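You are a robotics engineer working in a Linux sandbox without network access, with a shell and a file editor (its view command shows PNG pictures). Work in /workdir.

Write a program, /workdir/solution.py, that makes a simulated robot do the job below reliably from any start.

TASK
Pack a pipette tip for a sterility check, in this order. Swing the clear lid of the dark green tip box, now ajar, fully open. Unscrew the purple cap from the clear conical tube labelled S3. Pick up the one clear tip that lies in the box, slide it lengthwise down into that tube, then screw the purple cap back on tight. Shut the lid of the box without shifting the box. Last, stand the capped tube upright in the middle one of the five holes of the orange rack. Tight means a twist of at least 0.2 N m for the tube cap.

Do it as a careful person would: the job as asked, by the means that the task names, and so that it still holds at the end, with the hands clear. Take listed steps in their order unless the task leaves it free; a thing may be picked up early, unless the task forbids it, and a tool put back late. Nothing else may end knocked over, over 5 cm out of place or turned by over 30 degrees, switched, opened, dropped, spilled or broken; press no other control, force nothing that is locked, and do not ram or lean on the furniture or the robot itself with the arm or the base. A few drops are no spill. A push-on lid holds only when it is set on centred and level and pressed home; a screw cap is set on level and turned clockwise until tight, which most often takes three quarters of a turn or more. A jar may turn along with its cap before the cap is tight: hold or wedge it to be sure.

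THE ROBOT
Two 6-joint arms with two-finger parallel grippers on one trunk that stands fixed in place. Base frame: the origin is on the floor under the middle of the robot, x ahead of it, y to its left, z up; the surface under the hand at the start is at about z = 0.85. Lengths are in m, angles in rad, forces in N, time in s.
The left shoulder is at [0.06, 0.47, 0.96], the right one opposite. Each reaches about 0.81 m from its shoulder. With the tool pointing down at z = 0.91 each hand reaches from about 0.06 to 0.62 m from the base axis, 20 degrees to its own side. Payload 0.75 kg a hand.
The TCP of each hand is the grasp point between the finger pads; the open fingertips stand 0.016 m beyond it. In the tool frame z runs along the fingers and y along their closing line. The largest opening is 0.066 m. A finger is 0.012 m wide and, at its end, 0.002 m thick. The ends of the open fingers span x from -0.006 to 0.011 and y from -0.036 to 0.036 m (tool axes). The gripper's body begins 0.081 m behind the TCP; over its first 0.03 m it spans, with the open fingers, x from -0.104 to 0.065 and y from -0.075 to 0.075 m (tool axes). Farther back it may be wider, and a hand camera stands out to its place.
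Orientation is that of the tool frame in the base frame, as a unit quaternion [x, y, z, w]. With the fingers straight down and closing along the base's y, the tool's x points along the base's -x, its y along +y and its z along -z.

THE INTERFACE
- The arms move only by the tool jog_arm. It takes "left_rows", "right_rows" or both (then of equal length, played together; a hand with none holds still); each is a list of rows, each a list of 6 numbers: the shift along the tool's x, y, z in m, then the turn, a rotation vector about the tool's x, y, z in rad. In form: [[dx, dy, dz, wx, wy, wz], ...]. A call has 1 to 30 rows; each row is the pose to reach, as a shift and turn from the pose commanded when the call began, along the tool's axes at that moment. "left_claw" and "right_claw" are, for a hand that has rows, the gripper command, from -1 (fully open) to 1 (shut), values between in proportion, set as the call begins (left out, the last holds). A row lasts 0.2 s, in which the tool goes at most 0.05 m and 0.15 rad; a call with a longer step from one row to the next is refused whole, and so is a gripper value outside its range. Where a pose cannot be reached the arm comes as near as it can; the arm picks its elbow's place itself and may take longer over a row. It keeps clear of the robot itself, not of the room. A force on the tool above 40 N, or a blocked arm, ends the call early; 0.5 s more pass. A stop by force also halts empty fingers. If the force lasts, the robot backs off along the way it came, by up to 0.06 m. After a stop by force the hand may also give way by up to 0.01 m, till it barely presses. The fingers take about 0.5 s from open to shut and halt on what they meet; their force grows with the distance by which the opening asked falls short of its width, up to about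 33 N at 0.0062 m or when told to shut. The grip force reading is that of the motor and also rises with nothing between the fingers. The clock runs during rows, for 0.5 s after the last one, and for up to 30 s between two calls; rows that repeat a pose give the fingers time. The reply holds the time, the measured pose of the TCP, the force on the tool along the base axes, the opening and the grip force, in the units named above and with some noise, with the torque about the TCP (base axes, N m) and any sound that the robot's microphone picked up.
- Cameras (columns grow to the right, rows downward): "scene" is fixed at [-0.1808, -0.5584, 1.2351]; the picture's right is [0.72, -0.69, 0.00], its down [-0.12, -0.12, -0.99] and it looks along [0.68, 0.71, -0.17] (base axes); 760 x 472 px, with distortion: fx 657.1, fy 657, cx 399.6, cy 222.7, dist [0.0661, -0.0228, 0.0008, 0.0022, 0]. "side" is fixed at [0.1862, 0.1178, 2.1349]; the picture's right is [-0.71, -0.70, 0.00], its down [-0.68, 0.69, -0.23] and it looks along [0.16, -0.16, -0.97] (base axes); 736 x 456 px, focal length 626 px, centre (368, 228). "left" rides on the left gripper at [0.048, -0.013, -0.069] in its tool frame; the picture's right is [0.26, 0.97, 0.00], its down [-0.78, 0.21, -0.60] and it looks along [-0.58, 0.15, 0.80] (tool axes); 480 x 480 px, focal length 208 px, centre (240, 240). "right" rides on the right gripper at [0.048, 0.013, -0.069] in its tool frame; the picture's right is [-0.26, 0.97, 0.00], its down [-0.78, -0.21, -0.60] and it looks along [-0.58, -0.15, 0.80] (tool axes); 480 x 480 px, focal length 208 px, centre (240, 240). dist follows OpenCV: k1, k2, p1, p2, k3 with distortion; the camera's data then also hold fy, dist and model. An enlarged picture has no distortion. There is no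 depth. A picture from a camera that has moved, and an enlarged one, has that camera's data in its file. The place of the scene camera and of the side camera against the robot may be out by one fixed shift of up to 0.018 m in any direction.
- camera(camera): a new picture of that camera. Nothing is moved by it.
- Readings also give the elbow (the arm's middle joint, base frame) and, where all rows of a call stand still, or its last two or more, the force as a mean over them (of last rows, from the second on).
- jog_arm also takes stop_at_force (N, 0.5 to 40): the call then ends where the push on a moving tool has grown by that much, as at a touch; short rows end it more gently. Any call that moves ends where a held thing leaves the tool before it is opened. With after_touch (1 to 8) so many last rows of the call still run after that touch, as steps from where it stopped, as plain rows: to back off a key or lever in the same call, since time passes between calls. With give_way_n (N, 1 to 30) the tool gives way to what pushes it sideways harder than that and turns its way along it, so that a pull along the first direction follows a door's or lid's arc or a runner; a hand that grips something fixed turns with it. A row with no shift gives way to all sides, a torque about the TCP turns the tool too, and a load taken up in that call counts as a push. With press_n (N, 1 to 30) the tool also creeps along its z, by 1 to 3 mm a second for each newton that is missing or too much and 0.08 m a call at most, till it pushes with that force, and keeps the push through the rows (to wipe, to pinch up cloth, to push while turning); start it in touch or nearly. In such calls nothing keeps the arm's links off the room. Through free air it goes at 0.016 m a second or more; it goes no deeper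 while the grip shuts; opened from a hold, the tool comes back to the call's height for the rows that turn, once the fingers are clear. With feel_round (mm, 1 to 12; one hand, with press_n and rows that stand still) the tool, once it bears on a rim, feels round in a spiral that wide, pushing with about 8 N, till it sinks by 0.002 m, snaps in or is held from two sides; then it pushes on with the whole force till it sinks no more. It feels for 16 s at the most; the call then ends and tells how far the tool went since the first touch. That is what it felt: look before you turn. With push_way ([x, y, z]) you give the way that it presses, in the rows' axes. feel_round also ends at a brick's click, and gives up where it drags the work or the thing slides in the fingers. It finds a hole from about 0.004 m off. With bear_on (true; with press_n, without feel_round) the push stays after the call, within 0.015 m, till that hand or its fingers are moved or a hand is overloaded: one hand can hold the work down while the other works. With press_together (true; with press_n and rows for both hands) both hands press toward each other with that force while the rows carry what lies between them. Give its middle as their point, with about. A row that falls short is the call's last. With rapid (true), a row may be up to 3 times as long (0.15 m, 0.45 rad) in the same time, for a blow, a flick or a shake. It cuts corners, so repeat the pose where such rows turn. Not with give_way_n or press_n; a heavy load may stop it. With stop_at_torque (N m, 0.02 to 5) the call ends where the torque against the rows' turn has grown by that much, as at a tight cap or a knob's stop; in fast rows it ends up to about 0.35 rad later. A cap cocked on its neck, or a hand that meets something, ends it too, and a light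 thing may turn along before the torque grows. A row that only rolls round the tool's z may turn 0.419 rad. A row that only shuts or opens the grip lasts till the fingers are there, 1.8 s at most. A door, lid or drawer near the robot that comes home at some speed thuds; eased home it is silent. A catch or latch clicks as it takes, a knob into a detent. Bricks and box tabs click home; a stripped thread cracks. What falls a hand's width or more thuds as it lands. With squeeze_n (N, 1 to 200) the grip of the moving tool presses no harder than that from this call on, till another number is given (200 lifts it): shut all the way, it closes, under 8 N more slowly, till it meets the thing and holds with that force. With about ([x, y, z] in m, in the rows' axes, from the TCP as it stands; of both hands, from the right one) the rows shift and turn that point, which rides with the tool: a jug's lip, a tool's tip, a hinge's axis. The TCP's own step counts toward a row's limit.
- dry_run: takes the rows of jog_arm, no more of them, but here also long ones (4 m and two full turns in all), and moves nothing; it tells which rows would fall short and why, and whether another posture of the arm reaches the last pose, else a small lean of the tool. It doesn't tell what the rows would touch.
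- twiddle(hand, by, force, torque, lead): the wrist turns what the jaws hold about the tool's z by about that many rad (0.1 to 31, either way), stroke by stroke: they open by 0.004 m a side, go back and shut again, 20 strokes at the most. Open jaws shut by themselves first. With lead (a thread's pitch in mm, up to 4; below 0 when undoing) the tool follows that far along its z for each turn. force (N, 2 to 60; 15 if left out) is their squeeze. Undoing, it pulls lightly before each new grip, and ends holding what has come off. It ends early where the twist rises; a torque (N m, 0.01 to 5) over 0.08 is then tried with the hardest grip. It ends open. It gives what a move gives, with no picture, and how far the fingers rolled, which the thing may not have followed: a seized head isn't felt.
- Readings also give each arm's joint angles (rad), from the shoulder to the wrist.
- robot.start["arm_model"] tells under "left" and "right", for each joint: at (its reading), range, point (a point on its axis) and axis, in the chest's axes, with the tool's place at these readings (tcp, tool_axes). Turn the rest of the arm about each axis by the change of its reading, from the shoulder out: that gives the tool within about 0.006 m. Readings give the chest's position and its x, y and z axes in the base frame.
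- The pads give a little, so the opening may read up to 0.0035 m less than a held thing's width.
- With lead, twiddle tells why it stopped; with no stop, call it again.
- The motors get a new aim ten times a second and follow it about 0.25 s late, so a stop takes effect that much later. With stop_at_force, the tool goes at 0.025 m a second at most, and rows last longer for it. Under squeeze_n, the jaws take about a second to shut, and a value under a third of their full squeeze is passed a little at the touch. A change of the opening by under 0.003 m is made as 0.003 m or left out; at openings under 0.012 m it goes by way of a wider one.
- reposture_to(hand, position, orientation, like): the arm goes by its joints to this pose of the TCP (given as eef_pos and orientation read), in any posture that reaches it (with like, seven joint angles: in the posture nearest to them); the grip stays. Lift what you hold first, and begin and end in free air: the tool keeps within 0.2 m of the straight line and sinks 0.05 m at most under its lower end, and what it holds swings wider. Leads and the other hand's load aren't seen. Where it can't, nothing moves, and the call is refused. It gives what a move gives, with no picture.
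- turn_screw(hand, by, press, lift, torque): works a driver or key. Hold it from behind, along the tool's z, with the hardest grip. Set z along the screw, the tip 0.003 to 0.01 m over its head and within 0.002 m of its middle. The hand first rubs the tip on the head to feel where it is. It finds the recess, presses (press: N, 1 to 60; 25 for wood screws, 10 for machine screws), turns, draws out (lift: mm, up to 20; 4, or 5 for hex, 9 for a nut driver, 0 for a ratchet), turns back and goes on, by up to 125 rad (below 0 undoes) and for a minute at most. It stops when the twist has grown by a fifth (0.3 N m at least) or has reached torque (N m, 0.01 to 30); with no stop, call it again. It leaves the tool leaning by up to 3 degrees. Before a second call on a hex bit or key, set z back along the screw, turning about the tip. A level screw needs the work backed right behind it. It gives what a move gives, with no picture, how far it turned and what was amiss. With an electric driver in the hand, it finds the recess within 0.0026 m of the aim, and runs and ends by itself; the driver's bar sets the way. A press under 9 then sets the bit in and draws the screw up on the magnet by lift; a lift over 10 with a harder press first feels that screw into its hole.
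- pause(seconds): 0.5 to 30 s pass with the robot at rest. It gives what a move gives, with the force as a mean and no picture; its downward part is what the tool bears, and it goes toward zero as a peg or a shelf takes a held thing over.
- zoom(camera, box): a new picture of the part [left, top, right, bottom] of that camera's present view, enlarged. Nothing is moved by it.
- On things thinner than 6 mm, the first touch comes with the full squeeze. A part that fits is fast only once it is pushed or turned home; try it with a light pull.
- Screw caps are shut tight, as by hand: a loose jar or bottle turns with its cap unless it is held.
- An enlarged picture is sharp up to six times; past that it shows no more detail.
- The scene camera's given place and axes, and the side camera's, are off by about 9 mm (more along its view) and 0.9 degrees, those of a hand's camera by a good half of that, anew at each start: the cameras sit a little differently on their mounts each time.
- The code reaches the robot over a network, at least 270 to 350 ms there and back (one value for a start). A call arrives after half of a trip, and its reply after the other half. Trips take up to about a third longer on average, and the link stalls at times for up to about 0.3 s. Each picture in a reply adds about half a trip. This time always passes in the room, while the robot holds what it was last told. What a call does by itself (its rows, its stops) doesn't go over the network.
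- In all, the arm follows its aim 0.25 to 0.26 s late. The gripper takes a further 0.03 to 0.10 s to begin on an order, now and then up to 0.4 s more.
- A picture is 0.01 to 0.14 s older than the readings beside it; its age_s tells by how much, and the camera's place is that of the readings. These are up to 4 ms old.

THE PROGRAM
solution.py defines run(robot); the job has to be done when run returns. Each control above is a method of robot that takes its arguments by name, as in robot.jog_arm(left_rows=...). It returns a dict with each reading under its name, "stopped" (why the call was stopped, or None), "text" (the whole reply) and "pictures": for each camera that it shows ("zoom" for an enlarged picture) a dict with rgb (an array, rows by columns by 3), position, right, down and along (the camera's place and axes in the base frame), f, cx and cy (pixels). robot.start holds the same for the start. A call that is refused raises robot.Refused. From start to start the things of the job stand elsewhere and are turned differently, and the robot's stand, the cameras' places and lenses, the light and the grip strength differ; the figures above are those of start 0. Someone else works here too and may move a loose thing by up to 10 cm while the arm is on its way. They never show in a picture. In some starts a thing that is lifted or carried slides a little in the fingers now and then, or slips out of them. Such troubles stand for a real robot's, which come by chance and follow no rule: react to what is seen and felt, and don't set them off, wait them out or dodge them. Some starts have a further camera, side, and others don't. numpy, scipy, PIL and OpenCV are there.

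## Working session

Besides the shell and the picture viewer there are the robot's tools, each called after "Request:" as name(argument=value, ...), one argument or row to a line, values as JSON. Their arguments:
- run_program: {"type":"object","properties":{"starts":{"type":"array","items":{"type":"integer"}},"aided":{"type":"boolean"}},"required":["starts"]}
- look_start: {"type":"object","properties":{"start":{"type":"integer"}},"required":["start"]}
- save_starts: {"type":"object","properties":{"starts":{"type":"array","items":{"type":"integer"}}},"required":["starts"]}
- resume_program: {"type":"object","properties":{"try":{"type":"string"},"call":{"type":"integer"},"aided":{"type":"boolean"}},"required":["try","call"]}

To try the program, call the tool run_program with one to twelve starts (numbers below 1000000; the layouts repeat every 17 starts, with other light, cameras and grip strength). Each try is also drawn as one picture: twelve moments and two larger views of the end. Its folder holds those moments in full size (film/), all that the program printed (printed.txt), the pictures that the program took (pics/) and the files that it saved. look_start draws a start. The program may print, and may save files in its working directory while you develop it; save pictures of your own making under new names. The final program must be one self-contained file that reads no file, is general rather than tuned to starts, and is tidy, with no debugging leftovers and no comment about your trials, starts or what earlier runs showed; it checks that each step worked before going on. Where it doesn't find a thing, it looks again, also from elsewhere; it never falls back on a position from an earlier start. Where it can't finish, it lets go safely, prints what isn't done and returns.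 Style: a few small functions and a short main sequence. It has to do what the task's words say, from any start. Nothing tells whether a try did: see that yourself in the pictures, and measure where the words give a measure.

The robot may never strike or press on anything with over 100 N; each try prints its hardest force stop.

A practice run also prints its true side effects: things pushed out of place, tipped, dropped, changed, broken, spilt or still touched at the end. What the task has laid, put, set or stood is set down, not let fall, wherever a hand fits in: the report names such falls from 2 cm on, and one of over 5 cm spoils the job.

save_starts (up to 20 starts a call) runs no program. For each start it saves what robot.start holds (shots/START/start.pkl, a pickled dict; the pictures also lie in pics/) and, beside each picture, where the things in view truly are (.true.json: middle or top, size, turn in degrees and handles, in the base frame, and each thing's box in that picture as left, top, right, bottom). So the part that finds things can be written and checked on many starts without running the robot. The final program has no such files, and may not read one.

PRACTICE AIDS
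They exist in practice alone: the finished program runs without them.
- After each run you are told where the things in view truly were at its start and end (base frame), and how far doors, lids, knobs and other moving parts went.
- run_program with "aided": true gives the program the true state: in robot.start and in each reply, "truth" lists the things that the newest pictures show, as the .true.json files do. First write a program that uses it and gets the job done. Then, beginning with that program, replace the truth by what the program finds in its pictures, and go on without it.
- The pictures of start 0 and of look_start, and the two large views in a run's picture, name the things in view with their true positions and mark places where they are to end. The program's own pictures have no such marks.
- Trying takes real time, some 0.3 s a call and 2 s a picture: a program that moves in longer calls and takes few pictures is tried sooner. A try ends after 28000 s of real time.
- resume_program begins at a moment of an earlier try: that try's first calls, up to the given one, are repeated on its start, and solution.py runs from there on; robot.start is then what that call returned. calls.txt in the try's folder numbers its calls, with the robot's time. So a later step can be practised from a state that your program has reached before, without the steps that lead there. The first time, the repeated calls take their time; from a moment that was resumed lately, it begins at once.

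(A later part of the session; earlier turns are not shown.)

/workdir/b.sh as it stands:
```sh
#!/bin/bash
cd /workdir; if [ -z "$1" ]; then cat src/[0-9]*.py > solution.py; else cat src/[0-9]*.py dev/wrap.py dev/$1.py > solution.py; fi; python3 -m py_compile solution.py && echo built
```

```bash
cd /workdir && cat src/7_tube.py
```

```text
# ---------------------------------------------------------------- taking hold and letting go

def hold(arm, width, name, force=200):
    arm.source = arm.pose
    arm.grip(0, force)
    check_hold(arm, width, name)


def check_hold(arm, width, name):
    if not -0.005 < arm.opening - width < 0.003:
        raise Trouble(f"the {arm.side} hand hasn't got {name}")


def draw_back(arm):
    arm.go(moved(arm.pose, UP * 0.008) @ pose((0, 0, -0.055)), 0.02)


def let_go(arm, width):
    """Opens the fingers a little, draws them back and opens them fully."""
    arm.grip(width + 0.018)
    arm.source = None
    draw_back(arm)
    arm.grip(OPEN)


def let_go_of_cap(job, arm):
    """The light cap may cling to one finger; then it is taken again and let go anew."""
    for _ in range(4):
        arm.grip(2 * CAP_RADIUS + 0.018)
        cap = fit_cap(arm.look(apply(arm.pose, (0, 0, 0.011)), 0.04), job.bench)
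        if cap is None or abs(apply(inverse(arm.pose), cap)[1]) < 0.0065:
            break
        print("clings", end=" ")  # DEV
        arm.grip(0, 5)
    let_go(arm, 2 * CAP_RADIUS)


def back_off(arm):
    """Sets down what the hand still holds where it belongs, and takes the hand away."""
    if arm.source is not None and arm.opening > 0.003:
        if np.linalg.norm(arm.pose[:2, 3] - arm.source[:2, 3]) > 0.015:
            arm.follow(between(arm.pose, moved(arm.pose, UP * 0.07)))
            arm.swing(moved(arm.source, UP * 0.06), (0, 0, CAP_LEVEL))
        arm.follow(between(arm.pose, arm.source, 0.004))
    with suppress(Trouble):
        if arm.source is not None:
            let_go(arm, arm.opening)
        elif arm.pose[2, 3] < HEADROOM:
            draw_back(arm)
    rest(arm)


def over_cap(arm, cap, lean, heading=None):
    """The pose in which the fingertips hold the cap."""
    heading = bearing(cap - arm.shoulder) if heading is None else heading
    return hand_pose(cap, heading, lean) @ pose((-0.003 * (lean > 0), 0, -0.011 + 0.004 * np.sin(lean)))


def least_lean(arm, places):
    """The least lean at which the hand reaches the cap at all these places."""
    for lean in np.radians(np.arange(0, 60, 3)):
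        if all(arm.reaches(over_cap(arm, place, lean)) for place in places):
            return lean
    raise Trouble(f"the tube is out of the {arm.side} arm's reach")


def take_cap(job, arm, grasp_at, force=200):
    """Grips the cap in the pose that grasp_at gives for its place; gives how far the hand is off that pose."""
    arm.swing(moved(grasp_at(job.cap), UP * 0.06))
    sight_cap(job, arm)
    arm.grip(0.05)
    arm.go(moved(grasp_at(job.cap), UP * 0.022), 0.0025)
    arm.go(grasp_at(job.cap), 0.0016, 0.008)
    hold(arm, 2 * CAP_RADIUS, "the cap", force)
    offset = inverse(grasp_at(job.cap)) @ arm.pose
    offset[1, 3] = 0
    return offset


# ---------------------------------------------------------------- the tube

def work_place(job):
    """The place before the box that is nearest to the tube, and where both hands can work on it."""
    near = apply(inverse(job.box), job.cap)
    x = near[0] if -0.155 < near[0] < -0.117 else -0.13
    for y in np.arange(max(near[1], 0.04), -0.1, -0.005):
        place = apply(job.box, (x, y, near[2]))
        if job.right.reaches(hand_pose(place + UP * 0.05, 0)):
            return place
    raise Trouble("there is no place for the tube that both hands reach")


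def carry_tube(arm, hand_at, corners):
    """Takes the tube, which is held by its cap, through these places of the cap."""
    for corner in corners:
        arm.follow(between(arm.pose, hand_at(corner), 0.01))
        check_hold(arm, 2 * CAP_RADIUS, "the tube")


def bring_tube_near(job):
    arm, place = job.left, work_place(job)
    lean = least_lean(arm, [job.cap + UP * 0.06, place + UP * 0.06])
    if np.linalg.norm(place - job.cap) < 0.008:
        arm.swing(moved(over_cap(arm, job.cap, lean), UP * 0.06))
        return sight_cap(job, arm, 0.008)
    offset = take_cap(job, arm, lambda cap: over_cap(arm, cap, lean))
    place[2] = job.cap[2]

    def hand_at(cap):
        return over_cap(arm, cap, lean) @ offset

    carry_tube(arm, hand_at, np.array([job.cap, (place[0], *job.cap[1:]), place]) + UP * 0.012)
    arm.go(hand_at(place + UP * 0.006), 0.002, 0.004)
    arm.go(hand_at(place - UP * 0.001), 0.003, 0.002)
    job.cap = place
    let_go_of_cap(job, arm)
    sight_cap(job, arm)


def hold_tube(job):
    """The left hand takes the standing tube from the side."""
    def grasp_at(cap):
        return hand_pose(cap - UP * 0.035, bearing(cap - arm.shoulder), radians(87)) @ pose((0, 0, -0.005))

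    arm = job.left
    bring_tube_near(job)
    arm.swing(moved(grasp_at(job.cap) @ pose((0, 0, -0.07)), UP * 0.02))
    sight_cap(job, arm, 0.015)
    arm.grip(0.055)
    arm.go(grasp_at(job.cap) @ pose((0, 0, -0.035)), 0.0025)
    arm.go(grasp_at(job.cap), 0.0016, 0.008)
    hold(arm, 2 * TUBE_RADIUS, "the tube")
    arm.bear_down(0.005)
    job.seat = job.cap


def release_tube(job):
    job.seat_in_hand = None
    back_off(job.left)


def find_hole(arm, hole, foot):
    """Brings the tube's foot, given in the hand's frame, into the hole: by sight, and anew if it bears on the rim."""
    upright = arm.pose
    for tries in range(12):
        arm.go(moved(upright, hole + UP * 0.004 - apply(upright, foot)), 0.0012, 0.004)
        seen = fit_foot(arm.look(hole, 0.04), apply(arm.pose, foot))
        if seen is None:
            raise Trouble("the tube's foot isn't over the rack")
        foot = apply(inverse(arm.pose), seen)
        if np.linalg.norm((seen - hole)[:2]) < 0.0012 + 0.0003 * tries:
            arm.follow(between(arm.pose, moved(arm.pose, hole - UP * 0.008 - seen), 0.002))
            print("depth", tries, ((apply(arm.pose, foot) - hole) * 1000).round(1))  # DEV
            if apply(arm.pose, foot)[2] < hole[2] - 0.004:
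                return moved(upright, hole - apply(upright, foot))
    raise Trouble("the tube doesn't go into the hole")


def put_tube_in_rack(job, rack):
    """Carries the tube low over the bench as far as the way is free, and lowers it into the middle hole."""
    arm, above = job.left, rack[:3, 3] + UP * (CAP_LEVEL + 0.012)
    lean = least_lean(arm, [job.cap + UP * 0.06, above])
    offset = take_cap(job, arm, lambda cap: over_cap(arm, cap, lean))
    foot = apply(inverse(over_cap(arm, job.cap, lean) @ offset), (*job.cap[:2], max(job.bench, job.cap[2] - CAP_LEVEL)))
    lifted = job.cap + UP * 0.012
    corner = lifted + (0, above[1] - lifted[1], 0) if lifted[0] < apply(rack, RACK_HOLES)[:, 0].min() - 0.05 else lifted
    carry_tube(arm, lambda cap: over_cap(arm, cap, lean) @ offset, [lifted, corner, (*corner[:2], above[2]), above])
    seen = refit_rack(arm.look(rack[:3, 3], 0.12), rack)
    print("rack again", np.round(DEBUG[-1], 2))  # DEV
    if seen is None or np.linalg.norm((seen - rack)[:3, 3]) > 0.01:
        raise Trouble("the rack isn't where it was")
    arm.source = moved(find_hole(arm, rack[:3, 3], foot), UP * (RACK_FLOOR - RACK_HEIGHT - 0.001))
    job.cap = rack[:3, 3] + UP * IN_RACK
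    arm.go(arm.source, 0.003, 0.005)
    let_go_of_cap(job, arm)


def stand_tube_in_rack(job):
    arm = job.left
    arm.swing(viewpoint(arm, apply(job.box, (0.03, 0.22, -0.035)), 0, 10, 0, 0.2))
    rack = find_rack(arm, job.bench + RACK_HEIGHT)
    if np.linalg.norm(rack[:3, 3] + UP * IN_RACK - job.cap) > 0.008:
        put_tube_in_rack(job, rack)
    else:
        arm.swing(viewpoint(arm, job.cap, 0, 10, 0, 0.08))
    sight_cap(job, arm)
    if np.linalg.norm(rack[:3, 3] + UP * IN_RACK - job.cap) > 0.008:
        raise Trouble("the tube doesn't stand in the middle hole")
    rest(arm)


# ---------------------------------------------------------------- the cap

def upright_on(job, cap, heading=0):
    """The pose of the upright right hand on the cap, at this heading from that of its arm."""
    return over_cap(job.right, cap, 0, bearing(cap - job.right.shoulder) + heading)


def regrip_cap(job, heading, height):
    job.right.grip(0.046)
    job.right.go(upright_on(job, job.seat + UP * height, heading), 0.002)
    hold(job.right, 2 * CAP_RADIUS, "the cap")


def turn_cap(arm, angle, rise):
    """Turns the upright hand counter-clockwise and raises it."""
    arm.follow(between(arm.pose, moved(arm.pose, UP * rise) @ pose(turn=-UP * angle), angle=0.13))


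def loosen_cap(job):
    """The last stroke bears down, so that the cap stays on the neck when it comes free."""
    job.cap = job.seat
    take_cap(job, job.right, lambda cap: upright_on(job, cap, -STROKE))
    job.seat = job.cap
    for stroke, rise in enumerate((0.0004, 0.0004, -0.0004)):
        if stroke:
            regrip_cap(job, -STROKE, 0.002 * stroke)
        for _ in range(4):
            turn_cap(job.right, STROKE / 4, rise)
    let_go_of_cap(job, job.right)


def lift_cap_off(job):
    """Pulls with a light grip, which slips before the tube is lifted."""
    arm, job.cap = job.right, job.seat + UP * THREAD
    take_cap(job, arm, lambda cap: upright_on(job, cap), 8)
    job.seat = seat = job.cap - UP * THREAD
    arm.follow(between(arm.pose, moved(arm.pose, UP * 0.02), 0.003))
    if job.seat[2] > seat[2] + 0.006 or arm.pose[2, 3] < arm.source[2, 3] + 0.012:
        raise Trouble("the cap doesn't come off")
    arm.grip(0, 14)
    check_hold(arm, 2 * CAP_RADIUS, "the cap")


def lay_cap_down(job):
    arm = job.right
    job.cap = apply(job.box, (-0.135, apply(inverse(job.box), job.seat)[1] - 0.14, CAP_HEIGHT / 2 - TRAY_HEIGHT))
    arm.source = goal = over_cap(arm, job.cap, 0, bearing(job.box[:, 0]))
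    arm.go(moved(goal, UP * 0.135), 0.01)
    arm.go(moved(goal, UP * 0.015))
    arm.go(goal, 0.002, 0.004)
    let_go_of_cap(job, arm)
    sight_cap(job, arm)


def unscrew_cap(job):
    """Does nothing if the cap is off already."""
    if job.cap[2] > job.bench + CAP_LEVEL / 2:
        loosen_cap(job)
        lift_cap_off(job)
        lay_cap_down(job)


def set_cap_on_tube(job):
    """Touches the rim off centre, looks from below where the mouth is, and sets the cap on till it sinks past the rim."""
    arm, aside = job.right, job.left.pose[:3, 2] * -0.005
    offset = take_cap(job, arm, lambda cap: over_cap(arm, cap, 0, bearing(job.box[:, 0])))
    arm.go(moved(arm.pose, UP * 0.135), 0.01)
    arm.go(upright_on(job, job.seat + UP * 0.025) @ offset)
    aim, rim = moved(upright_on(job, job.seat + UP * 0.008) @ offset, aside), 0
    for _ in range(9):
        check_hold(arm, 2 * CAP_RADIUS, "the cap")
        arm.go(moved(aim, UP * 0.005), 0.0013)
        arm.follow(between(arm.pose, moved(aim, -UP * 0.007), 0.003))
        touch = arm.pose[:3, 3]
        print("poke", ((arm.pose - aim)[:3, 3] * 1000).round(1), end=" ")  # DEV
        if touch[2] < rim - 0.0025:
            arm.source, job.cap = arm.pose, job.seat
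            return
        shift = fit_cap_on_rim(job.left.look(job.seat, 0.04), job.seat + UP * 0.003)
        print("shift", shift if shift is None else (shift[:2] * 1000).round(1), end=" ")  # DEV
        if shift is None:
            raise Trouble("the cap isn't over the tube")
        arm.follow(between(arm.pose, moved(arm.pose, UP * 0.005), 0.003))
        if rim or np.linalg.norm(shift) > 0.003:
            rim = max(rim, touch[2])
            aim[:3, 3] = *(touch + shift)[:2], rim
        else:
            aim = moved(aim, aside)
    raise Trouble("the cap doesn't go onto the tube")


def screw_cap_on(job):
    arm = job.right
    unscrew_cap(job)
    set_cap_on_tube(job)
    for part in range(25):
        if part and part % 5 == 0:
            regrip_cap(job, 0, THREAD * max(1 - part / 11, 0))
        turn_cap(arm, -STROKE / 5, -0.0015 if part < 5 else -0.0005)
        if (arm.twist - job.left.twist) / 2 > TIGHT:
            break
    else:
        raise Trouble("the cap doesn't get tight")
    print("tight", part, round((arm.twist - job.left.twist) / 2, 2))  # DEV
    if part < 7:
        raise Trouble("the cap sits askew")
    job.cap = job.seat
    let_go_of_cap(job, arm)
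    rest(arm)


# ---------------------------------------------------------------- the tip

def over_tip(arm, tip):
    """The pose in which the fingertips stand on both sides of the tip's wide end, just clear of the ground."""
    point = apply(tip, (0.009, 0, 0))
    for lean in np.radians(np.arange(0, 40, 2)):
        hand = hand_pose(point, bearing(point - arm.shoulder), lean)
        hand = hand @ pose(turn=UP * bearing(tip[:3, 0] @ hand[:3, :3]))
        depth = TIP_RADIUS - 0.0008 - abs(hand[2, :2]) @ (0.005, 0.009)
        grasp = hand @ pose((-0.003, 0, depth - FINGER_END))
        if arm.reaches(grasp):
            return grasp
    raise Trouble("the tip is out of reach")


def find_tip(job):
    look_at_lid(job)
    arm, target = job.right, apply(job.box, (-0.015, -0.01, 0))
    for swerve, pitch, roll in (0, 5, -50), (30, 10, 0), (-20, 15, 0):
        arm.swing(viewpoint(arm, target, swerve, pitch, roll, 0.11))
        picture = arm.look(target, 0.085)
        box = fit_tray(picture, job.box[:3, 3])
        tip = None if box is None else fit_tip(picture.within(box))
        if tip is not None:
            return level(box @ tip)
    raise Trouble("the tip isn't to be seen")


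def pick_tip(job):
    """Gives the tip's frame in that of the right hand."""
    arm, tip = job.right, find_tip(job)
    grasp = over_tip(arm, tip)
    arm.swing(grasp @ pose((0, 0, -0.06)))
    arm.grip(0.018)
    arm.go(grasp @ pose((0, 0, -0.015)), 0.002)
    arm.go(grasp, 0.0012, 0.005)
    hold(arm, 2 * TIP_RADIUS, "the tip", 12)
    held = inverse(arm.pose) @ tip
    arm.go(arm.pose @ pose((0, 0, -0.04)), 0.01, 0.008)
    check_hold(arm, 2 * TIP_RADIUS, "the tip")
    return pose(held[:3, 3] * (1, 0, 1), (0, np.arctan2(-held[2, 0], held[0, 0]), 0))


def tip_is_in_tube(job):
    """From above, the filter of the tip shows as a dark spot in the tube's mouth."""
    arm = job.right
    for pitch in 36, 33, 39:
        arm.swing(hand_pose(job.seat + UP * 0.04, bearing(job.seat - arm.shoulder), radians(pitch), radians(165)))
        spots = dark_spots(arm.look(job.seat, 0.02), job.seat - UP * 0.02, FILTER_RADIUS, 0.05)
        if (np.linalg.norm((spots - job.seat)[:, :2], axis=1) < 0.011).any():
            return True
    return False


def slide_tip_in(job):
    def with_point_at(height):
        end = job.seat + UP * (0.003 + height + TIP_LENGTH)
        return hand_pose(end, bearing(end - arm.shoulder), np.pi / 2) @ inverse(held)

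    arm, before = job.right, job.left.look(job.seat + UP * 0.04, 0.07)
    held = pick_tip(job)
    arm.swing(with_point_at(0.03), apply(held, (TIP_LENGTH, 0, 0)))
    arm.go(with_point_at(0.02), 0.002)
    check_hold(arm, 2 * TIP_RADIUS, "the tip")
    swing = fit_swing(before, job.left.look(job.seat + UP * 0.04, 0.07), arm.pose @ held)
    print("swing", np.degrees(swing), end=" ")  # DEV
    if abs(swing) > radians(5):
        held = held @ pose(turn=(0, swing, 0))
        arm.go(with_point_at(0.02), 0.002)
    arm.go(with_point_at(0.026 - TIP_LENGTH), 0.0025, 0.008)
    check_hold(arm, 2 * TIP_RADIUS, "the tip")
    let_go(arm, 2 * TIP_RADIUS)


def pack_tip(job):
    rest(job.right)
    print("empty", tip_is_in_tube(job), end=" "); rest(job.right)  # DEV
    slide_tip_in(job)
    if not tip_is_in_tube(job):
        raise Trouble("the tip isn't in the tube")
    rest(job.right)
```

```bash
cd /workdir && ./b.sh x5 && cat dev/lib.py | head -80
```

```text
built
import glob,json,sys,pickle,time,os
for _f in sorted(glob.glob('/workdir/src/[0-9]*.py')): exec(compile(open(_f).read(),_f,'exec'))
np.set_printoptions(precision=4, suppress=True, linewidth=170)
sys.path.append('/workdir'); from mont import mont
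class Fake:
    def __init__(s,start): s.start=start
def shot(n):
    d=pickle.load(open(f'/workdir/shots/{n}/start.pkl','rb')); th={}
    for f in glob.glob(f'/workdir/shots/{n}/pics/*.true.json'):
        for t in json.load(open(f))['things']: th[t['name']]=t
    return d,th
def draw(im,pic,P,col=(0,0,255),closed=False,s=1):
    cv2.polylines(im,[((pic.project(np.asarray(P))*s-0.5)*16).astype(np.int32)],closed,col,1,cv2.LINE_AA,4)
def load(run):
    run='/workdir/runs/'+run.replace('_','_start'); D=pickle.load(open(run+'/log.pkl','rb'))
    files={int(os.path.basename(f).split('_')[0]):f for f in glob.glob(run+'/pics/*zoom*.png')}; fs=[files[k] for k in sorted(files)]
    for l,f in zip(D['looks'],fs[len(fs)-len(D['looks']):]):
        l['file']=f; l['pic']=Picture(dict(l['data'],rgb=cv2.imread(f)[...,::-1].copy()),l['camera'])
    return D['log'],D['looks']
def bgr(l,s=1): 
    im=l['pic'].rgb[...,::-1].copy(); im=cv2.resize(im,None,fx=s,fy=s,interpolation=cv2.INTER_CUBIC); cv2.putText(im,'%d %s'%(l['n'],l['tag'][-1]),(4,14),0,0.5,(0,0,255),1); return im
def hand_cloud(op,d=0.0015):
    P=[]
    for s in np.arange(0,0.097,d):
        hx=min(0.006+0.35*s,0.028) if s<0.078 else 0.022; cx=0.003*max(0,1-s/0.06); t=min(0.002+0.43*s,0.027); i=0.07*s
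        xs=np.arange(-hx,hx+1e-4,d)+cx; ys=np.arange(i,t+1e-4,d)
        for sg in(-1,1):
            for y in(i,t): P+=[(x,sg*(op/2+y),0.016-s) for x in xs]
            for x in(xs[0],cx+hx): P+=[(x,sg*(op/2+y),0.016-s) for y in ys]
    def box(lo,hi): 
        g=np.stack(np.meshgrid(*[np.linspace(a,b,int((b-a)/0.004)+2) for a,b in zip(lo,hi)]),-1).reshape(-1,3); return list(g[((g==lo)|(g==hi)).any(1)])
    P+=box((-0.022,-0.075,-0.1),(0.022,0.075,-0.08))+box((-0.04,-0.075,-0.106),(0.04,0.075,-0.098))+box((0.04,-0.027,-0.102),(0.066,0.027,-0.078))+box((-0.125,-0.025,-0.146),(-0.04,0.025,-0.1))+box((-0.04,-0.025,-0.22),(0.02,0.025,-0.1))
    return np.array(P)
def sdbox(P,lo,hi):
    q=np.maximum(np.array(lo)-P,P-np.array(hi)); return np.linalg.norm(np.maximum(q,0),axis=-1)+np.minimum(q.max(-1),0)
def in_lid(P,a):
    r=P-HINGE; return np.c_[-r[:,0]*np.cos(a)+r[:,2]*np.sin(a),r[:,1],r[:,0]*np.sin(a)+r[:,2]*np.cos(a)]
def restore(run,name):
    c=pickle.load(open('/workdir/runs/%s/ck_%s.pkl'%(run.replace('_','_start'),name),'rb')); J=Job.__new__(Job)
    for k,v in c['state'].items():
        if k in('left','right'): a=Arm.__new__(Arm); vars(a).update(v); v=a
        setattr(J,k,v)
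    return J
```

Request:
run_program(
  starts=[201,405,406,410,415,416,417,418,419,420,421,422],
)

```text
start 201: the program ran to its end; ended at 796 s after 443 calls; force stops 0; side effects: none; picture: runs/023_start201/film.png
truly, at the start (base frame, m): tip box lid middle [0.537, -0.05, 0.972], turned to 29.8 degrees (shut 0.0, open 115.0); sample tube middle [0.397, 0.027, 0.906], turned 141.0 degrees; fresh pipette tip middle [0.499, -0.094, 0.943], turned 8.0 degrees; tube rack hole 3 top [0.563, 0.21, 0.854], turned -90.0 degrees; tube cap middle [0.397, 0.027, 0.96], turned 141.0 degrees; tip box middle [0.52, -0.05, 0.895], turned -90.0 degrees; tube rack middle [0.563, 0.21, 0.877], turned -90.0 degrees
truly, at the end (base frame, m): tip box lid middle [0.519, -0.048, 0.95], turned to -0.0 degrees (shut 0.0, open 115.0); sample tube middle [0.564, 0.209, 0.91], turned 177.0 degrees; fresh pipette tip middle [0.562, 0.209, 0.904], turned 38.0 degrees; tube rack hole 3 top [0.563, 0.21, 0.854], turned -90.0 degrees; tube cap middle [0.564, 0.209, 0.965], turned -61.0 degrees; pipette plunger middle [0.69, -0.35, 1.096], slid to -0.0 (shut 0.0, open 0.014); tube rack middle [0.563, 0.21, 0.877], turned -90.0 degrees; hand pipette middle [0.69, -0.35, 0.985], turned -90.0 degrees
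truly, parts that move: tip box lid turns from 0 (shut) to 115 (open) degrees: 29.8 at the start, -0 to 115 on the way, -0 at the end; pipette plunger slides from 0 (shut) to 14 (open) mm: -0 at the start, -0 to -0 on the way, -0 at the end; tip drawer slides from 0 (shut) to 380 (open) mm: 0 at the start, 0 to 0 on the way, 0 at the end; tube drawer slides from 0 (shut) to 380 (open) mm: 0 at the start, 0 to 0 on the way, 0 at the end
box again [0.2 0.3 0.1]
=58 =78 =113 =169 empty False swing -2.5 =228 poke [ 0.4  0.7 -1.2] shift [ 2.6 -4.6] poke [ 0.2 -0.2 -4.3] tight 10 0.27
=276 =284 =331 rack again [0.62 0.1 ]
depth 3 [ 3.1 -3.3  0.4]
depth 5 [ 3.6 -3.5  0.3]
depth 6 [ 3.8 -0.9  0.4]
depth 7 [ 4.1 -2.2  0.4]
depth 8 [ 4.  -2.   0.7]
depth 10 [ -0.6  -1.  -10.1]
stand_tube_in_rack: the cap isn't where it was
rack again [0.81 0.1 ]
depth 0 [ 0.7  0.1 -6.9]
=439

start 405: the program ran to its end; ended at 859 s after 460 calls; force stops 0; side effects: none; picture: runs/023_start405/film.png
truly, at the start (base frame, m): tip box lid middle [0.537, -0.05, 0.972], turned to 29.8 degrees (shut 0.0, open 115.0); sample tube middle [0.397, 0.027, 0.906], turned 141.0 degrees; fresh pipette tip middle [0.499, -0.094, 0.943], turned 8.0 degrees; tube rack hole 3 top [0.563, 0.21, 0.854], turned -90.0 degrees; tube cap middle [0.397, 0.027, 0.96], turned 141.0 degrees; tip box middle [0.52, -0.05, 0.895], turned -90.0 degrees; tube rack middle [0.563, 0.21, 0.877], turned -90.0 degrees
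truly, at the end (base frame, m): tip box lid middle [0.519, -0.049, 0.95], turned to -0.0 degrees (shut 0.0, open 115.0); sample tube middle [0.567, 0.208, 0.91], turned 158.0 degrees; fresh pipette tip middle [0.564, 0.207, 0.904], turned 48.0 degrees; tube rack hole 3 top [0.566, 0.208, 0.854], turned -90.0 degrees; tube cap middle [0.567, 0.208, 0.964], turned -90.0 degrees; pipette plunger middle [0.69, -0.35, 1.096], slid to -0.0 (shut 0.0, open 0.014); tube rack middle [0.566, 0.208, 0.877], turned -90.0 degrees; hand pipette middle [0.69, -0.35, 0.985], turned -90.0 degrees
truly, parts that move: tip box lid turns from 0 (shut) to 115 (open) degrees: 29.8 at the start, -0 to 115 on the way, -0 at the end; pipette plunger slides from 0 (shut) to 14 (open) mm: -0 at the start, -0 to -0 on the way, -0 at the end; tip drawer slides from 0 (shut) to 380 (open) mm: 0 at the start, 0 to 0 on the way, 0 at the end; tube drawer slides from 0 (shut) to 380 (open) mm: 0 at the start, 0 to 0 on the way, 0 at the end
box again [ 0.3  0.1 -0.1]
=62 =82 =115 =176 empty False swing -1.5000000000000002 =236 poke [ 1.6  0.7 -1.3] shift [ 2.2 -3.8] poke [-0.6 -0.1 -4.2] tight 11 0.44
=286 =294 =340 rack again [0.55 0.1 ]
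depth 2 [ 2.9 -1.5  0.2]
depth 3 [ 4.1 -2.9  0.7]
depth 4 [ 3.1 -2.5  0.3]
depth 5 [ 4.7 -2.4  0.7]
depth 7 [ 2.4 -2.1  0.5]
depth 8 [ 4.1 -2.1  0.4]
depth 9 [ 2.9 -2.8  0.9]
depth 10 [4.4 0.1 0.7]
depth 11 [ 3.5 -2.5  0.8]
stand_tube_in_rack: the tube doesn't go into the hole
rack again [0.55 0.11]
depth 0 [-2.1 -0.4 -8.3]
=456

start 406: the program ran to its end; ended at 670 s after 363 calls; force stops 0; side effects: none; picture: runs/023_start406/film.png
truly, at the start (base frame, m): tip box lid middle [0.437, -0.2, 0.972], turned to 29.8 degrees (shut 0.0, open 115.0); sample tube middle [0.279, -0.025, 0.906], turned -41.0 degrees; fresh pipette tip middle [0.399, -0.244, 0.943], turned 8.0 degrees; tip box middle [0.42, -0.2, 0.895], turned -90.0 degrees; tube cap middle [0.279, -0.025, 0.96], turned -41.0 degrees; pipette plunger middle [0.59, -0.5, 1.096], slid to -0.0 (shut 0.0, open 0.014); dispensing stand middle [0.41, 0.675, 0.98], turned -90.0 degrees; hand pipette middle [0.59, -0.5, 0.985], turned -90.0 degrees; sample pot cap middle [0.569, -0.146, 0.901], turned -90.0 degrees; sample pot middle [0.569, -0.146, 0.877], turned -90.0 degrees; glass vial middle [0.62, -0.061, 0.943], turned -77.0 degrees; pipette stand middle [0.59, -0.5, 0.959], turned -90.0 degrees; glass vial middle [0.62, -0.045, 0.943], turned -64.0 degrees
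truly, at the end (base frame, m): tip box lid middle [0.417, -0.198, 0.95], turned to -0.0 degrees (shut 0.0, open 115.0); sample tube middle [0.462, 0.059, 0.91], turned -32.0 degrees; fresh pipette tip middle [0.465, 0.059, 0.904], turned 46.0 degrees; tube rack hole 3 top [0.463, 0.06, 0.854], turned -90.0 degrees; pipette plunger middle [0.59, -0.5, 1.096], slid to -0.0 (shut 0.0, open 0.014); hand pipette middle [0.59, -0.5, 0.985], turned -90.0 degrees; tip box middle [0.417, -0.198, 0.895], turned -92.0 degrees; dispensing stand middle [0.41, 0.675, 0.98], turned -90.0 degrees; tube cap middle [0.462, 0.059, 0.964], turned 80.0 degrees; pipette stand middle [0.59, -0.5, 0.959], turned -90.0 degrees
truly, parts that move: tip box lid turns from 0 (shut) to 115 (open) degrees: 29.8 at the start, -0 to 115 on the way, -0 at the end; pipette plunger slides from 0 (shut) to 14 (open) mm: -0 at the start, -0 to -0 on the way, -0 at the end
box again [-0.1  0.1 -0. ]
=71 =91 =109 =164 empty False swing -2.0 =222 poke [ 0.6 -0.3 -1.1] shift [ 1.8 -5. ] poke [-0.1 -0.  -4.7] tight 11 0.41
=274 =282 =327 rack again [0.57 0.24]
depth 0 [-0.1  0.1 -7.8]
=359

start 410: the program ran to its end; ended at 690 s after 371 calls; force stops 0; side effects: none; picture: runs/023_start410/film.png
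truly, at the start (base frame, m): tip box lid middle [0.437, -0.15, 0.972], turned to 29.8 degrees (shut 0.0, open 115.0); sample tube middle [0.46, -0.037, 0.906], turned 147.0 degrees; fresh pipette tip middle [0.399, -0.194, 0.943], turned 8.0 degrees; tube rack hole 3 top [0.463, 0.11, 0.854], turned -90.0 degrees; tip box middle [0.42, -0.15, 0.895], turned -90.0 degrees; tube cap middle [0.46, -0.037, 0.96], turned 147.0 degrees; sample pot cap middle [0.569, -0.096, 0.901], turned -90.0 degrees; dispensing stand middle [0.41, 0.725, 0.98], turned -90.0 degrees; hand pipette middle [0.59, -0.45, 0.985], turned -90.0 degrees; sample pot middle [0.569, -0.096, 0.877], turned -90.0 degrees; glass vial middle [0.62, -0.011, 0.943], turned -77.0 degrees; glass vial middle [0.62, 0.005, 0.943], turned -64.0 degrees
truly, at the end (base frame, m): tip box lid middle [0.417, -0.147, 0.95], turned to -0.0 degrees (shut 0.0, open 115.0); sample tube middle [0.463, 0.109, 0.91], turned 166.0 degrees; fresh pipette tip middle [0.464, 0.112, 0.904], turned 58.0 degrees; tube rack hole 3 top [0.463, 0.11, 0.854], turned -90.0 degrees; pipette plunger middle [0.59, -0.45, 1.096], slid to -0.0 (shut 0.0, open 0.014); hand pipette middle [0.59, -0.45, 0.985], turned -90.0 degrees; tip box middle [0.418, -0.147, 0.895], turned -91.0 degrees; tube cap middle [0.463, 0.109, 0.965], turned -72.0 degrees; pipette stand middle [0.59, -0.45, 0.959], turned -90.0 degrees
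truly, parts that move: tip box lid turns from 0 (shut) to 115 (open) degrees: 29.8 at the start, -0 to 115 on the way, -0 at the end; pipette plunger slides from 0 (shut) to 14 (open) mm: -0 at the start, -0 to -0 on the way, -0 at the end; tip drawer slides from 0 (shut) to 380 (open) mm: 0 at the start, 0 to 0 on the way, 0 at the end
box again [0.  0.2 0.2]
=66 =86 =119 =174 empty False swing 1.0 =232 poke [ 0.7  0.5 -1.8] shift [ 2.2 -3. ] poke [ 0.2 -0.1 -4.4] tight 10 0.35
=282 =290 =333 rack again [0.71 0.08]
depth 1 [ 0.2 -0.3 -9.9]
=367

start 415: the program ran to its end; ended at 696 s after 363 calls; force stops 0; side effects: none; picture: runs/023_start415/film.png
truly, at the start (base frame, m): tip box lid middle [0.437, -0.15, 0.972], turned to 29.8 degrees (shut 0.0, open 115.0); sample tube middle [0.296, -0.028, 0.906], turned 105.0 degrees; fresh pipette tip middle [0.399, -0.194, 0.943], turned 8.0 degrees; tube rack hole 3 top [0.463, 0.11, 0.854], turned -90.0 degrees; tube cap middle [0.296, -0.028, 0.96], turned 105.0 degrees; tip box middle [0.42, -0.15, 0.895], turned -90.0 degrees; pipette plunger middle [0.59, -0.45, 1.096], slid to -0.0 (shut 0.0, open 0.014); sample pot cap middle [0.569, -0.096, 0.901], turned -90.0 degrees; dispensing stand middle [0.41, 0.725, 0.98], turned -90.0 degrees; hand pipette middle [0.59, -0.45, 0.985], turned -90.0 degrees; sample pot middle [0.569, -0.096, 0.877], turned -90.0 degrees; glass vial middle [0.62, 0.005, 0.943], turned -64.0 degrees
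truly, at the end (base frame, m): tip box lid middle [0.416, -0.145, 0.95], turned to -0.0 degrees (shut 0.0, open 115.0); sample tube middle [0.463, 0.109, 0.91], turned 129.0 degrees; fresh pipette tip middle [0.464, 0.108, 0.904], turned 64.0 degrees; tube rack hole 3 top [0.463, 0.11, 0.854], turned -90.0 degrees; pipette plunger middle [0.59, -0.45, 1.096], slid to -0.0 (shut 0.0, open 0.014); hand pipette middle [0.59, -0.45, 0.985], turned -90.0 degrees; tip box middle [0.417, -0.145, 0.895], turned -92.0 degrees; tube cap middle [0.463, 0.109, 0.965], turned -103.0 degrees; pipette stand middle [0.59, -0.45, 0.959], turned -90.0 degrees
truly, parts that move: tip box lid turns from 0 (shut) to 115 (open) degrees: 29.8 at the start, -0 to 115 on the way, -0 at the end; pipette plunger slides from 0 (shut) to 14 (open) mm: -0 at the start, -0 to -0 on the way, -0 at the end; tip drawer slides from 0 (shut) to 380 (open) mm: 0 at the start, 0 to 0 on the way, 0 at the end
box again [-0.2  0.2  0.7]
=67 =87 =104 =163 empty False swing -3.5 =223 poke [ 0.4  0.8 -1.7] shift [ 1.8 -5. ] poke [ 0.1 -0.2 -4.7] tight 10 0.27
=272 =280 =322 rack again [0.74 0.1 ]
depth 1 [-0.2 -0.2 -7.4]
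=359

start 416: the program ran to its end; ended at 716 s after 388 calls; force stops 0; side effects: none; picture: runs/023_start416/film.png
truly, at the start (base frame, m): tip box lid middle [0.437, -0.15, 0.972], turned to 29.8 degrees (shut 0.0, open 115.0); sample tube middle [0.37, 0.057, 0.906], turned -26.0 degrees; fresh pipette tip middle [0.399, -0.194, 0.943], turned 8.0 degrees; tube cap middle [0.37, 0.057, 0.96], turned -26.0 degrees; tip box middle [0.42, -0.15, 0.895], turned -90.0 degrees; tube rack middle [0.463, 0.11, 0.877], turned -90.0 degrees; sample pot cap middle [0.569, -0.096, 0.901], turned -90.0 degrees; pipette plunger middle [0.59, -0.45, 1.096], slid to -0.0 (shut 0.0, open 0.014); glass vial middle [0.62, 0.07, 0.943], turned -62.0 degrees; glass vial middle [0.62, 0.086, 0.943], turned -99.0 degrees; glass vial middle [0.62, 0.053, 0.943], turned -75.0 degrees; glass vial middle [0.62, 0.102, 0.943], turned -86.0 degrees; glass vial middle [0.62, 0.037, 0.943], turned -88.0 degrees; glass vial middle [0.62, 0.118, 0.943], turned -73.0 degrees; glass vial middle [0.62, 0.021, 0.943], turned -101.0 degrees; glass vial middle [0.62, 0.134, 0.943], turned -110.0 degrees
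truly, at the end (base frame, m): tip box lid middle [0.42, -0.146, 0.95], turned to -0.0 degrees (shut 0.0, open 115.0); sample tube middle [0.462, 0.11, 0.91], turned -33.0 degrees; fresh pipette tip middle [0.464, 0.112, 0.904], turned 33.0 degrees; pipette plunger middle [0.59, -0.45, 1.096], slid to -0.0 (shut 0.0, open 0.014); hand pipette middle [0.59, -0.45, 0.985], turned -90.0 degrees; tip box middle [0.42, -0.146, 0.895], turned -91.0 degrees; tube cap middle [0.462, 0.11, 0.964], turned 89.0 degrees; pipette stand middle [0.59, -0.45, 0.959], turned -90.0 degrees
truly, parts that move: tip box lid turns from 0 (shut) to 115 (open) degrees: 29.8 at the start, -0 to 115 on the way, -0 at the end; pipette plunger slides from 0 (shut) to 14 (open) mm: -0 at the start, -0 to -0 on the way, -0 at the end
box again [-0.2 -0.   0.1]
=77 =97 =129 =185 empty False swing -5.5 =244 poke [-0.4 -0.  -0.3] shift [ 3.4 -3.8] poke [ 0.5  0.2 -4.7] tight 11 0.28
=296 =304 =347 rack again [0.68 0.07]
depth 1 [-0.1 -0.8 -7.3]
=384

start 417: the program ran to its end; ended at 687 s after 373 calls; force stops 0; side effects: none; picture: runs/023_start417/film.png
truly, at the start (base frame, m): tip box lid middle [0.437, -0.15, 0.972], turned to 29.8 degrees (shut 0.0, open 115.0); sample tube middle [0.327, -0.05, 0.906], turned -64.0 degrees; fresh pipette tip middle [0.399, -0.194, 0.943], turned 8.0 degrees; tube rack hole 3 top [0.463, 0.11, 0.854], turned -90.0 degrees; tube cap middle [0.327, -0.05, 0.96], turned -64.0 degrees; tip box middle [0.42, -0.15, 0.895], turned -90.0 degrees; tube rack middle [0.463, 0.11, 0.877], turned -90.0 degrees; glass vial middle [0.62, 0.07, 0.943], turned -62.0 degrees; glass vial middle [0.62, 0.086, 0.943], turned -99.0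 degrees; glass vial middle [0.62, 0.053, 0.943], turned -75.0 degrees; glass vial middle [0.62, 0.102, 0.943], turned -86.0 degrees; glass vial middle [0.62, 0.037, 0.943], turned -88.0 degrees; glass vial middle [0.62, 0.118, 0.943], turned -73.0 degrees; glass vial middle [0.62, 0.021, 0.943], turned -101.0 degrees; glass vial middle [0.62, 0.134, 0.943], turned -110.0 degrees; glass vial middle [0.62, 0.005, 0.943], turned -64.0 degrees
truly, at the end (base frame, m): tip box lid middle [0.417, -0.145, 0.95], turned to -0.0 degrees (shut 0.0, open 115.0); sample tube middle [0.463, 0.109, 0.91], turned -38.0 degrees; fresh pipette tip middle [0.467, 0.11, 0.904], turned 75.0 degrees; tube rack hole 3 top [0.463, 0.11, 0.854], turned -90.0 degrees; pipette plunger middle [0.59, -0.45, 1.096], slid to -0.0 (shut 0.0, open 0.014); hand pipette middle [0.59, -0.45, 0.985], turned -90.0 degrees; tube cap middle [0.463, 0.109, 0.965], turned 91.0 degrees; tip box middle [0.418, -0.145, 0.895], turned -92.0 degrees; pipette stand middle [0.59, -0.45, 0.959], turned -90.0 degrees; tube rack middle [0.463, 0.11, 0.877], turned -90.0 degrees
truly, parts that move: tip box lid turns from 0 (shut) to 115 (open) degrees: 29.8 at the start, -0 to 115 on the way, -0 at the end; pipette plunger slides from 0 (shut) to 14 (open) mm: -0 at the start, -0 to -0 on the way, -0 at the end; tip drawer slides from 0 (shut) to 380 (open) mm: 0 at the start, 0 to 0 on the way, 0 at the end
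box again [0.1 0.4 0.3]
=72 =92 =125 =181 empty False swing 0.5 =239 poke [ 0.4  1.1 -0.3] shift [ 1.4 -3.8] poke [ 0.8 -0.1 -4.4] tight 10 0.26
=285 =293 =336 rack again [0.84 0.08]
depth 0 [-0.2 -0.3 -9.4]
=369

start 418: the program ran to its end; ended at 717 s after 392 calls; force stops 0; side effects: none; picture: runs/023_start418/film.png
truly, at the start (base frame, m): tip box lid middle [0.437, -0.15, 0.972], turned to 29.8 degrees (shut 0.0, open 115.0); sample tube middle [0.36, 0.036, 0.906], turned 13.0 degrees; fresh pipette tip middle [0.399, -0.194, 0.943], turned 8.0 degrees; tube rack hole 3 top [0.463, 0.11, 0.854], turned -90.0 degrees; tip box middle [0.42, -0.15, 0.895], turned -90.0 degrees; tube cap middle [0.36, 0.036, 0.96], turned 13.0 degrees; pipette plunger middle [0.59, -0.45, 1.096], slid to -0.0 (shut 0.0, open 0.014); dispensing stand middle [0.41, 0.725, 0.98], turned -90.0 degrees; sample pot cap middle [0.569, -0.096, 0.901], turned -90.0 degrees; hand pipette middle [0.59, -0.45, 0.985], turned -90.0 degrees; sample pot middle [0.569, -0.096, 0.877], turned -90.0 degrees
truly, at the end (base frame, m): tip box lid middle [0.419, -0.146, 0.95], turned to -0.0 degrees (shut 0.0, open 115.0); sample tube middle [0.462, 0.109, 0.91], turned 34.0 degrees; fresh pipette tip middle [0.462, 0.106, 0.904], turned 63.0 degrees; tube rack hole 3 top [0.463, 0.11, 0.854], turned -90.0 degrees; pipette plunger middle [0.59, -0.45, 1.096], slid to -0.0 (shut 0.0, open 0.014); hand pipette middle [0.59, -0.45, 0.985], turned -90.0 degrees; tip box middle [0.42, -0.146, 0.895], turned -92.0 degrees; tube cap middle [0.462, 0.109, 0.965], turned 155.0 degrees; pipette stand middle [0.59, -0.45, 0.959], turned -90.0 degrees
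truly, parts that move: tip box lid turns from 0 (shut) to 115 (open) degrees: 29.8 at the start, -0 to 115 on the way, -0 at the end; pipette plunger slides from 0 (shut) to 14 (open) mm: -0 at the start, -0 to -0 on the way, -0 at the end
box again [-0.1  0.4  0.1]
=70 =90 =124 =188 empty False swing -2.0 =247 poke [ 0.7  0.7 -0.9] shift [ 1.8 -3.8] poke [ 0.1  0.5 -0.2] shift [-0.2 -0.6] poke [ 0.2 -0.5 -4.1] tight 10 0.29
=303 =311 =355 rack again [0.82 0.1 ]
depth 0 [ 0.4  0.5 -8.1]
=388

start 419: the program ran to its end; ended at 661 s after 370 calls; force stops 0; side effects: none; picture: runs/023_start419/film.png
truly, at the start (base frame, m): tip box lid middle [0.437, -0.15, 0.972], turned to 29.8 degrees (shut 0.0, open 115.0); sample tube middle [0.331, 0.051, 0.906], turned 32.0 degrees; fresh pipette tip middle [0.399, -0.194, 0.943], turned 8.0 degrees; tube rack hole 3 top [0.463, 0.11, 0.854], turned -90.0 degrees; tube cap middle [0.331, 0.051, 0.96], turned 32.0 degrees; tip box middle [0.42, -0.15, 0.895], turned -90.0 degrees; tube rack middle [0.463, 0.11, 0.877], turned -90.0 degrees; pipette plunger middle [0.59, -0.45, 1.096], slid to -0.0 (shut 0.0, open 0.014); sample pot cap middle [0.569, -0.096, 0.901], turned -90.0 degrees; glass vial middle [0.62, 0.086, 0.943], turned -99.0 degrees; glass vial middle [0.62, 0.07, 0.943], turned -62.0 degrees; glass vial middle [0.62, 0.102, 0.943], turned -86.0 degrees; glass vial middle [0.62, 0.054, 0.943], turned -75.0 degrees; glass vial middle [0.62, 0.118, 0.943], turned -73.0 degrees; glass vial middle [0.62, 0.037, 0.943], turned -88.0 degrees; glass vial middle [0.62, 0.135, 0.943], turned -110.0 degrees
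truly, at the end (base frame, m): tip box lid middle [0.417, -0.147, 0.95], turned to -0.0 degrees (shut 0.0, open 115.0); sample tube middle [0.463, 0.108, 0.91], turned 47.0 degrees; fresh pipette tip middle [0.468, 0.109, 0.904], turned 62.0 degrees; tube rack hole 3 top [0.463, 0.11, 0.854], turned -90.0 degrees; pipette plunger middle [0.59, -0.45, 1.096], slid to -0.0 (shut 0.0, open 0.014); hand pipette middle [0.59, -0.45, 0.985], turned -90.0 degrees; tip box middle [0.418, -0.147, 0.895], turned -91.0 degrees; tube cap middle [0.463, 0.108, 0.965], turned 175.0 degrees; pipette stand middle [0.59, -0.45, 0.959], turned -90.0 degrees
truly, parts that move: tip box lid turns from 0 (shut) to 115 (open) degrees: 29.8 at the start, -0 to 115 on the way, -0 at the end; pipette plunger slides from 0 (shut) to 14 (open) mm: -0 at the start, -0 to -0 on the way, -0 at the end
box again [ 0.1 -0.1  0.1]
=68 =88 =120 =175 empty False swing -2.5 =234 poke [ 0.1  0.8 -1.1] shift [ 2.6 -3.4] poke [ 0.7 -0.6 -5. ] tight 10 0.29
=282 =290 =334 rack again [0.82 0.08]
depth 0 [-0.8  0.4 -8.7]
=366

start 420: the program ran to its end; ended at 678 s after 362 calls; force stops 0; side effects: none; picture: runs/023_start420/film.png
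truly, at the start (base frame, m): tip box lid middle [0.437, -0.15, 0.972], turned to 29.8 degrees (shut 0.0, open 115.0); sample tube middle [0.335, -0.016, 0.906], turned 95.0 degrees; fresh pipette tip middle [0.399, -0.194, 0.943], turned 8.0 degrees; tube rack hole 3 top [0.463, 0.11, 0.854], turned -90.0 degrees; tube cap middle [0.335, -0.016, 0.96], turned 95.0 degrees; tip box middle [0.42, -0.15, 0.895], turned -90.0 degrees; tube rack middle [0.463, 0.11, 0.877], turned -90.0 degrees; sample pot cap middle [0.569, -0.096, 0.901], turned -90.0 degrees; glass vial middle [0.62, 0.07, 0.943], turned -62.0 degrees; glass vial middle [0.62, 0.054, 0.943], turned -75.0 degrees; glass vial middle [0.62, 0.086, 0.943], turned -99.0 degrees; glass vial middle [0.62, 0.037, 0.943], turned -88.0 degrees; glass vial middle [0.62, 0.102, 0.943], turned -86.0 degrees; sample pot middle [0.569, -0.096, 0.877], turned -90.0 degrees; glass vial middle [0.62, 0.021, 0.943], turned -101.0 degrees; glass vial middle [0.62, 0.118, 0.943], turned -73.0 degrees
truly, at the end (base frame, m): tip box lid middle [0.418, -0.146, 0.95], turned to -0.0 degrees (shut 0.0, open 115.0); sample tube middle [0.463, 0.11, 0.91], turned 122.0 degrees; fresh pipette tip middle [0.461, 0.108, 0.904], turned 58.0 degrees; tube rack hole 3 top [0.463, 0.11, 0.854], turned -90.0 degrees; pipette plunger middle [0.59, -0.45, 1.096], slid to -0.0 (shut 0.0, open 0.014); hand pipette middle [0.59, -0.45, 0.985], turned -90.0 degrees; tip box middle [0.418, -0.146, 0.895], turned -91.0 degrees; tube cap middle [0.463, 0.11, 0.965], turned -122.0 degrees; pipette stand middle [0.59, -0.45, 0.959], turned -90.0 degrees
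truly, parts that move: tip box lid turns from 0 (shut) to 115 (open) degrees: 29.8 at the start, -0 to 115 on the way, -0 at the end; pipette plunger slides from 0 (shut) to 14 (open) mm: -0 at the start, -0 to -0 on the way, -0 at the end
box again [ 0.1 -0.   0.5]
=59 =79 =111 =167 empty False swing -1.0 =226 poke [ 0.8 -0.  -1.3] shift [ 1.4 -5. ] poke [ 0.4  0.4 -4.3] tight 10 0.3
=275 =283 =326 rack again [0.74 0.08]
depth 0 [ 0.6 -1.1 -6. ]
=358

start 421: the program ran to its end; ended at 686 s after 377 calls; force stops 0; side effects: none; picture: runs/023_start421/film.png
truly, at the start (base frame, m): tip box lid middle [0.437, -0.15, 0.972], turned to 29.8 degrees (shut 0.0, open 115.0); sample tube middle [0.291, 0.011, 0.906], turned -99.0 degrees; fresh pipette tip middle [0.399, -0.194, 0.943], turned 8.0 degrees; tube rack hole 3 top [0.463, 0.11, 0.854], turned -90.0 degrees; tube cap middle [0.291, 0.011, 0.96], turned -99.0 degrees; tip box middle [0.42, -0.15, 0.895], turned -90.0 degrees; sample pot cap middle [0.569, -0.096, 0.901], turned -90.0 degrees; pipette plunger middle [0.59, -0.45, 1.096], slid to -0.0 (shut 0.0, open 0.014); dispensing stand middle [0.41, 0.725, 0.98], turned -90.0 degrees; sample pot middle [0.569, -0.096, 0.877], turned -90.0 degrees; hand pipette middle [0.59, -0.45, 0.985], turned -90.0 degrees; glass vial middle [0.62, -0.011, 0.943], turned -77.0 degrees; glass vial middle [0.62, 0.005, 0.943], turned -64.0 degrees; glass vial middle [0.62, 0.021, 0.943], turned -101.0 degrees; tube rack middle [0.463, 0.11, 0.877], turned -90.0 degrees; glass vial middle [0.62, 0.037, 0.943], turned -88.0 degrees
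truly, at the end (base frame, m): tip box lid middle [0.419, -0.15, 0.95], turned to -0.0 degrees (shut 0.0, open 115.0); sample tube middle [0.462, 0.108, 0.91], turned -48.0 degrees; fresh pipette tip middle [0.464, 0.105, 0.904], turned 74.0 degrees; tube rack hole 3 top [0.463, 0.11, 0.854], turned -90.0 degrees; pipette plunger middle [0.59, -0.45, 1.096], slid to -0.0 (shut 0.0, open 0.014); hand pipette middle [0.59, -0.45, 0.985], turned -90.0 degrees; tip box middle [0.42, -0.15, 0.895], turned -91.0 degrees; tube cap middle [0.462, 0.108, 0.965], turned 59.0 degrees; pipette stand middle [0.59, -0.45, 0.959], turned -90.0 degrees
truly, parts that move: tip box lid turns from 0 (shut) to 115 (open) degrees: 29.8 at the start, -0 to 115 on the way, -0 at the end; pipette plunger slides from 0 (shut) to 14 (open) mm: -0 at the start, -0 to -0 on the way, -0 at the end
box again [-0.2  0.4  0.3]
=67 =87 =121 =178 empty False swing -3.0000000000000004 =236 poke [ 1.1  1.3 -2. ] shift [ 2.2 -5. ] poke [-0.  -0.4 -4.3] tight 10 0.27
=286 =294 =337 rack again [0.71 0.09]
depth 1 [ 0.6 -0.3 -6.7]
=373

start 422: the program ran to its end; ended at 859 s after 433 calls; force stops 0; side effects: none; picture: runs/023_start422/film.png
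truly, at the start (base frame, m): tip box lid middle [0.537, -0.05, 0.972], turned to 29.8 degrees (shut 0.0, open 115.0); sample tube middle [0.397, 0.027, 0.906], turned 141.0 degrees; fresh pipette tip middle [0.499, -0.094, 0.943], turned 8.0 degrees; tube rack hole 3 top [0.563, 0.21, 0.854], turned -90.0 degrees; tube cap middle [0.397, 0.027, 0.96], turned 141.0 degrees; tip box middle [0.52, -0.05, 0.895], turned -90.0 degrees; tube rack middle [0.563, 0.21, 0.877], turned -90.0 degrees
truly, at the end (base frame, m): tip box lid middle [0.519, -0.048, 0.95], turned to -0.0 degrees (shut 0.0, open 115.0); sample tube middle [0.564, 0.21, 0.91], turned 178.0 degrees; fresh pipette tip middle [0.561, 0.211, 0.904], turned 52.0 degrees; tube rack hole 3 top [0.562, 0.21, 0.854], turned -90.0 degrees; tube cap middle [0.564, 0.21, 0.965], turned -59.0 degrees; pipette plunger middle [0.69, -0.35, 1.096], slid to -0.0 (shut 0.0, open 0.014); tube rack middle [0.562, 0.21, 0.877], turned -90.0 degrees; hand pipette middle [0.69, -0.35, 0.985], turned -90.0 degrees
truly, parts that move: tip box lid turns from 0 (shut) to 115 (open) degrees: 29.8 at the start, -0 to 115 on the way, -0 at the end; pipette plunger slides from 0 (shut) to 14 (open) mm: -0 at the start, -0 to -0 on the way, -0 at the end; tip drawer slides from 0 (shut) to 380 (open) mm: 0 at the start, 0 to 0 on the way, 0 at the end; tube drawer slides from 0 (shut) to 380 (open) mm: 0 at the start, 0 to 0 on the way, 0 at the end
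box again [-0.   0.4  0.1]
=59 =79 =113 =168 empty False swing -2.0 =226 poke [ 0.1  0.3 -1.1] shift [ 1.8 -5. ] poke [ 0.1  0.2 -4.5] tight 10 0.3
=275 =283 =328 rack again [0.43 0.1 ]
stand_tube_in_rack: the rack isn't where it was
rack again [0.43 0.1 ]
stand_tube_in_rack: the rack isn't where it was
rack again [0.48 0.1 ]
depth 0 [-0.7 -0.6 -8.8]
=429
```

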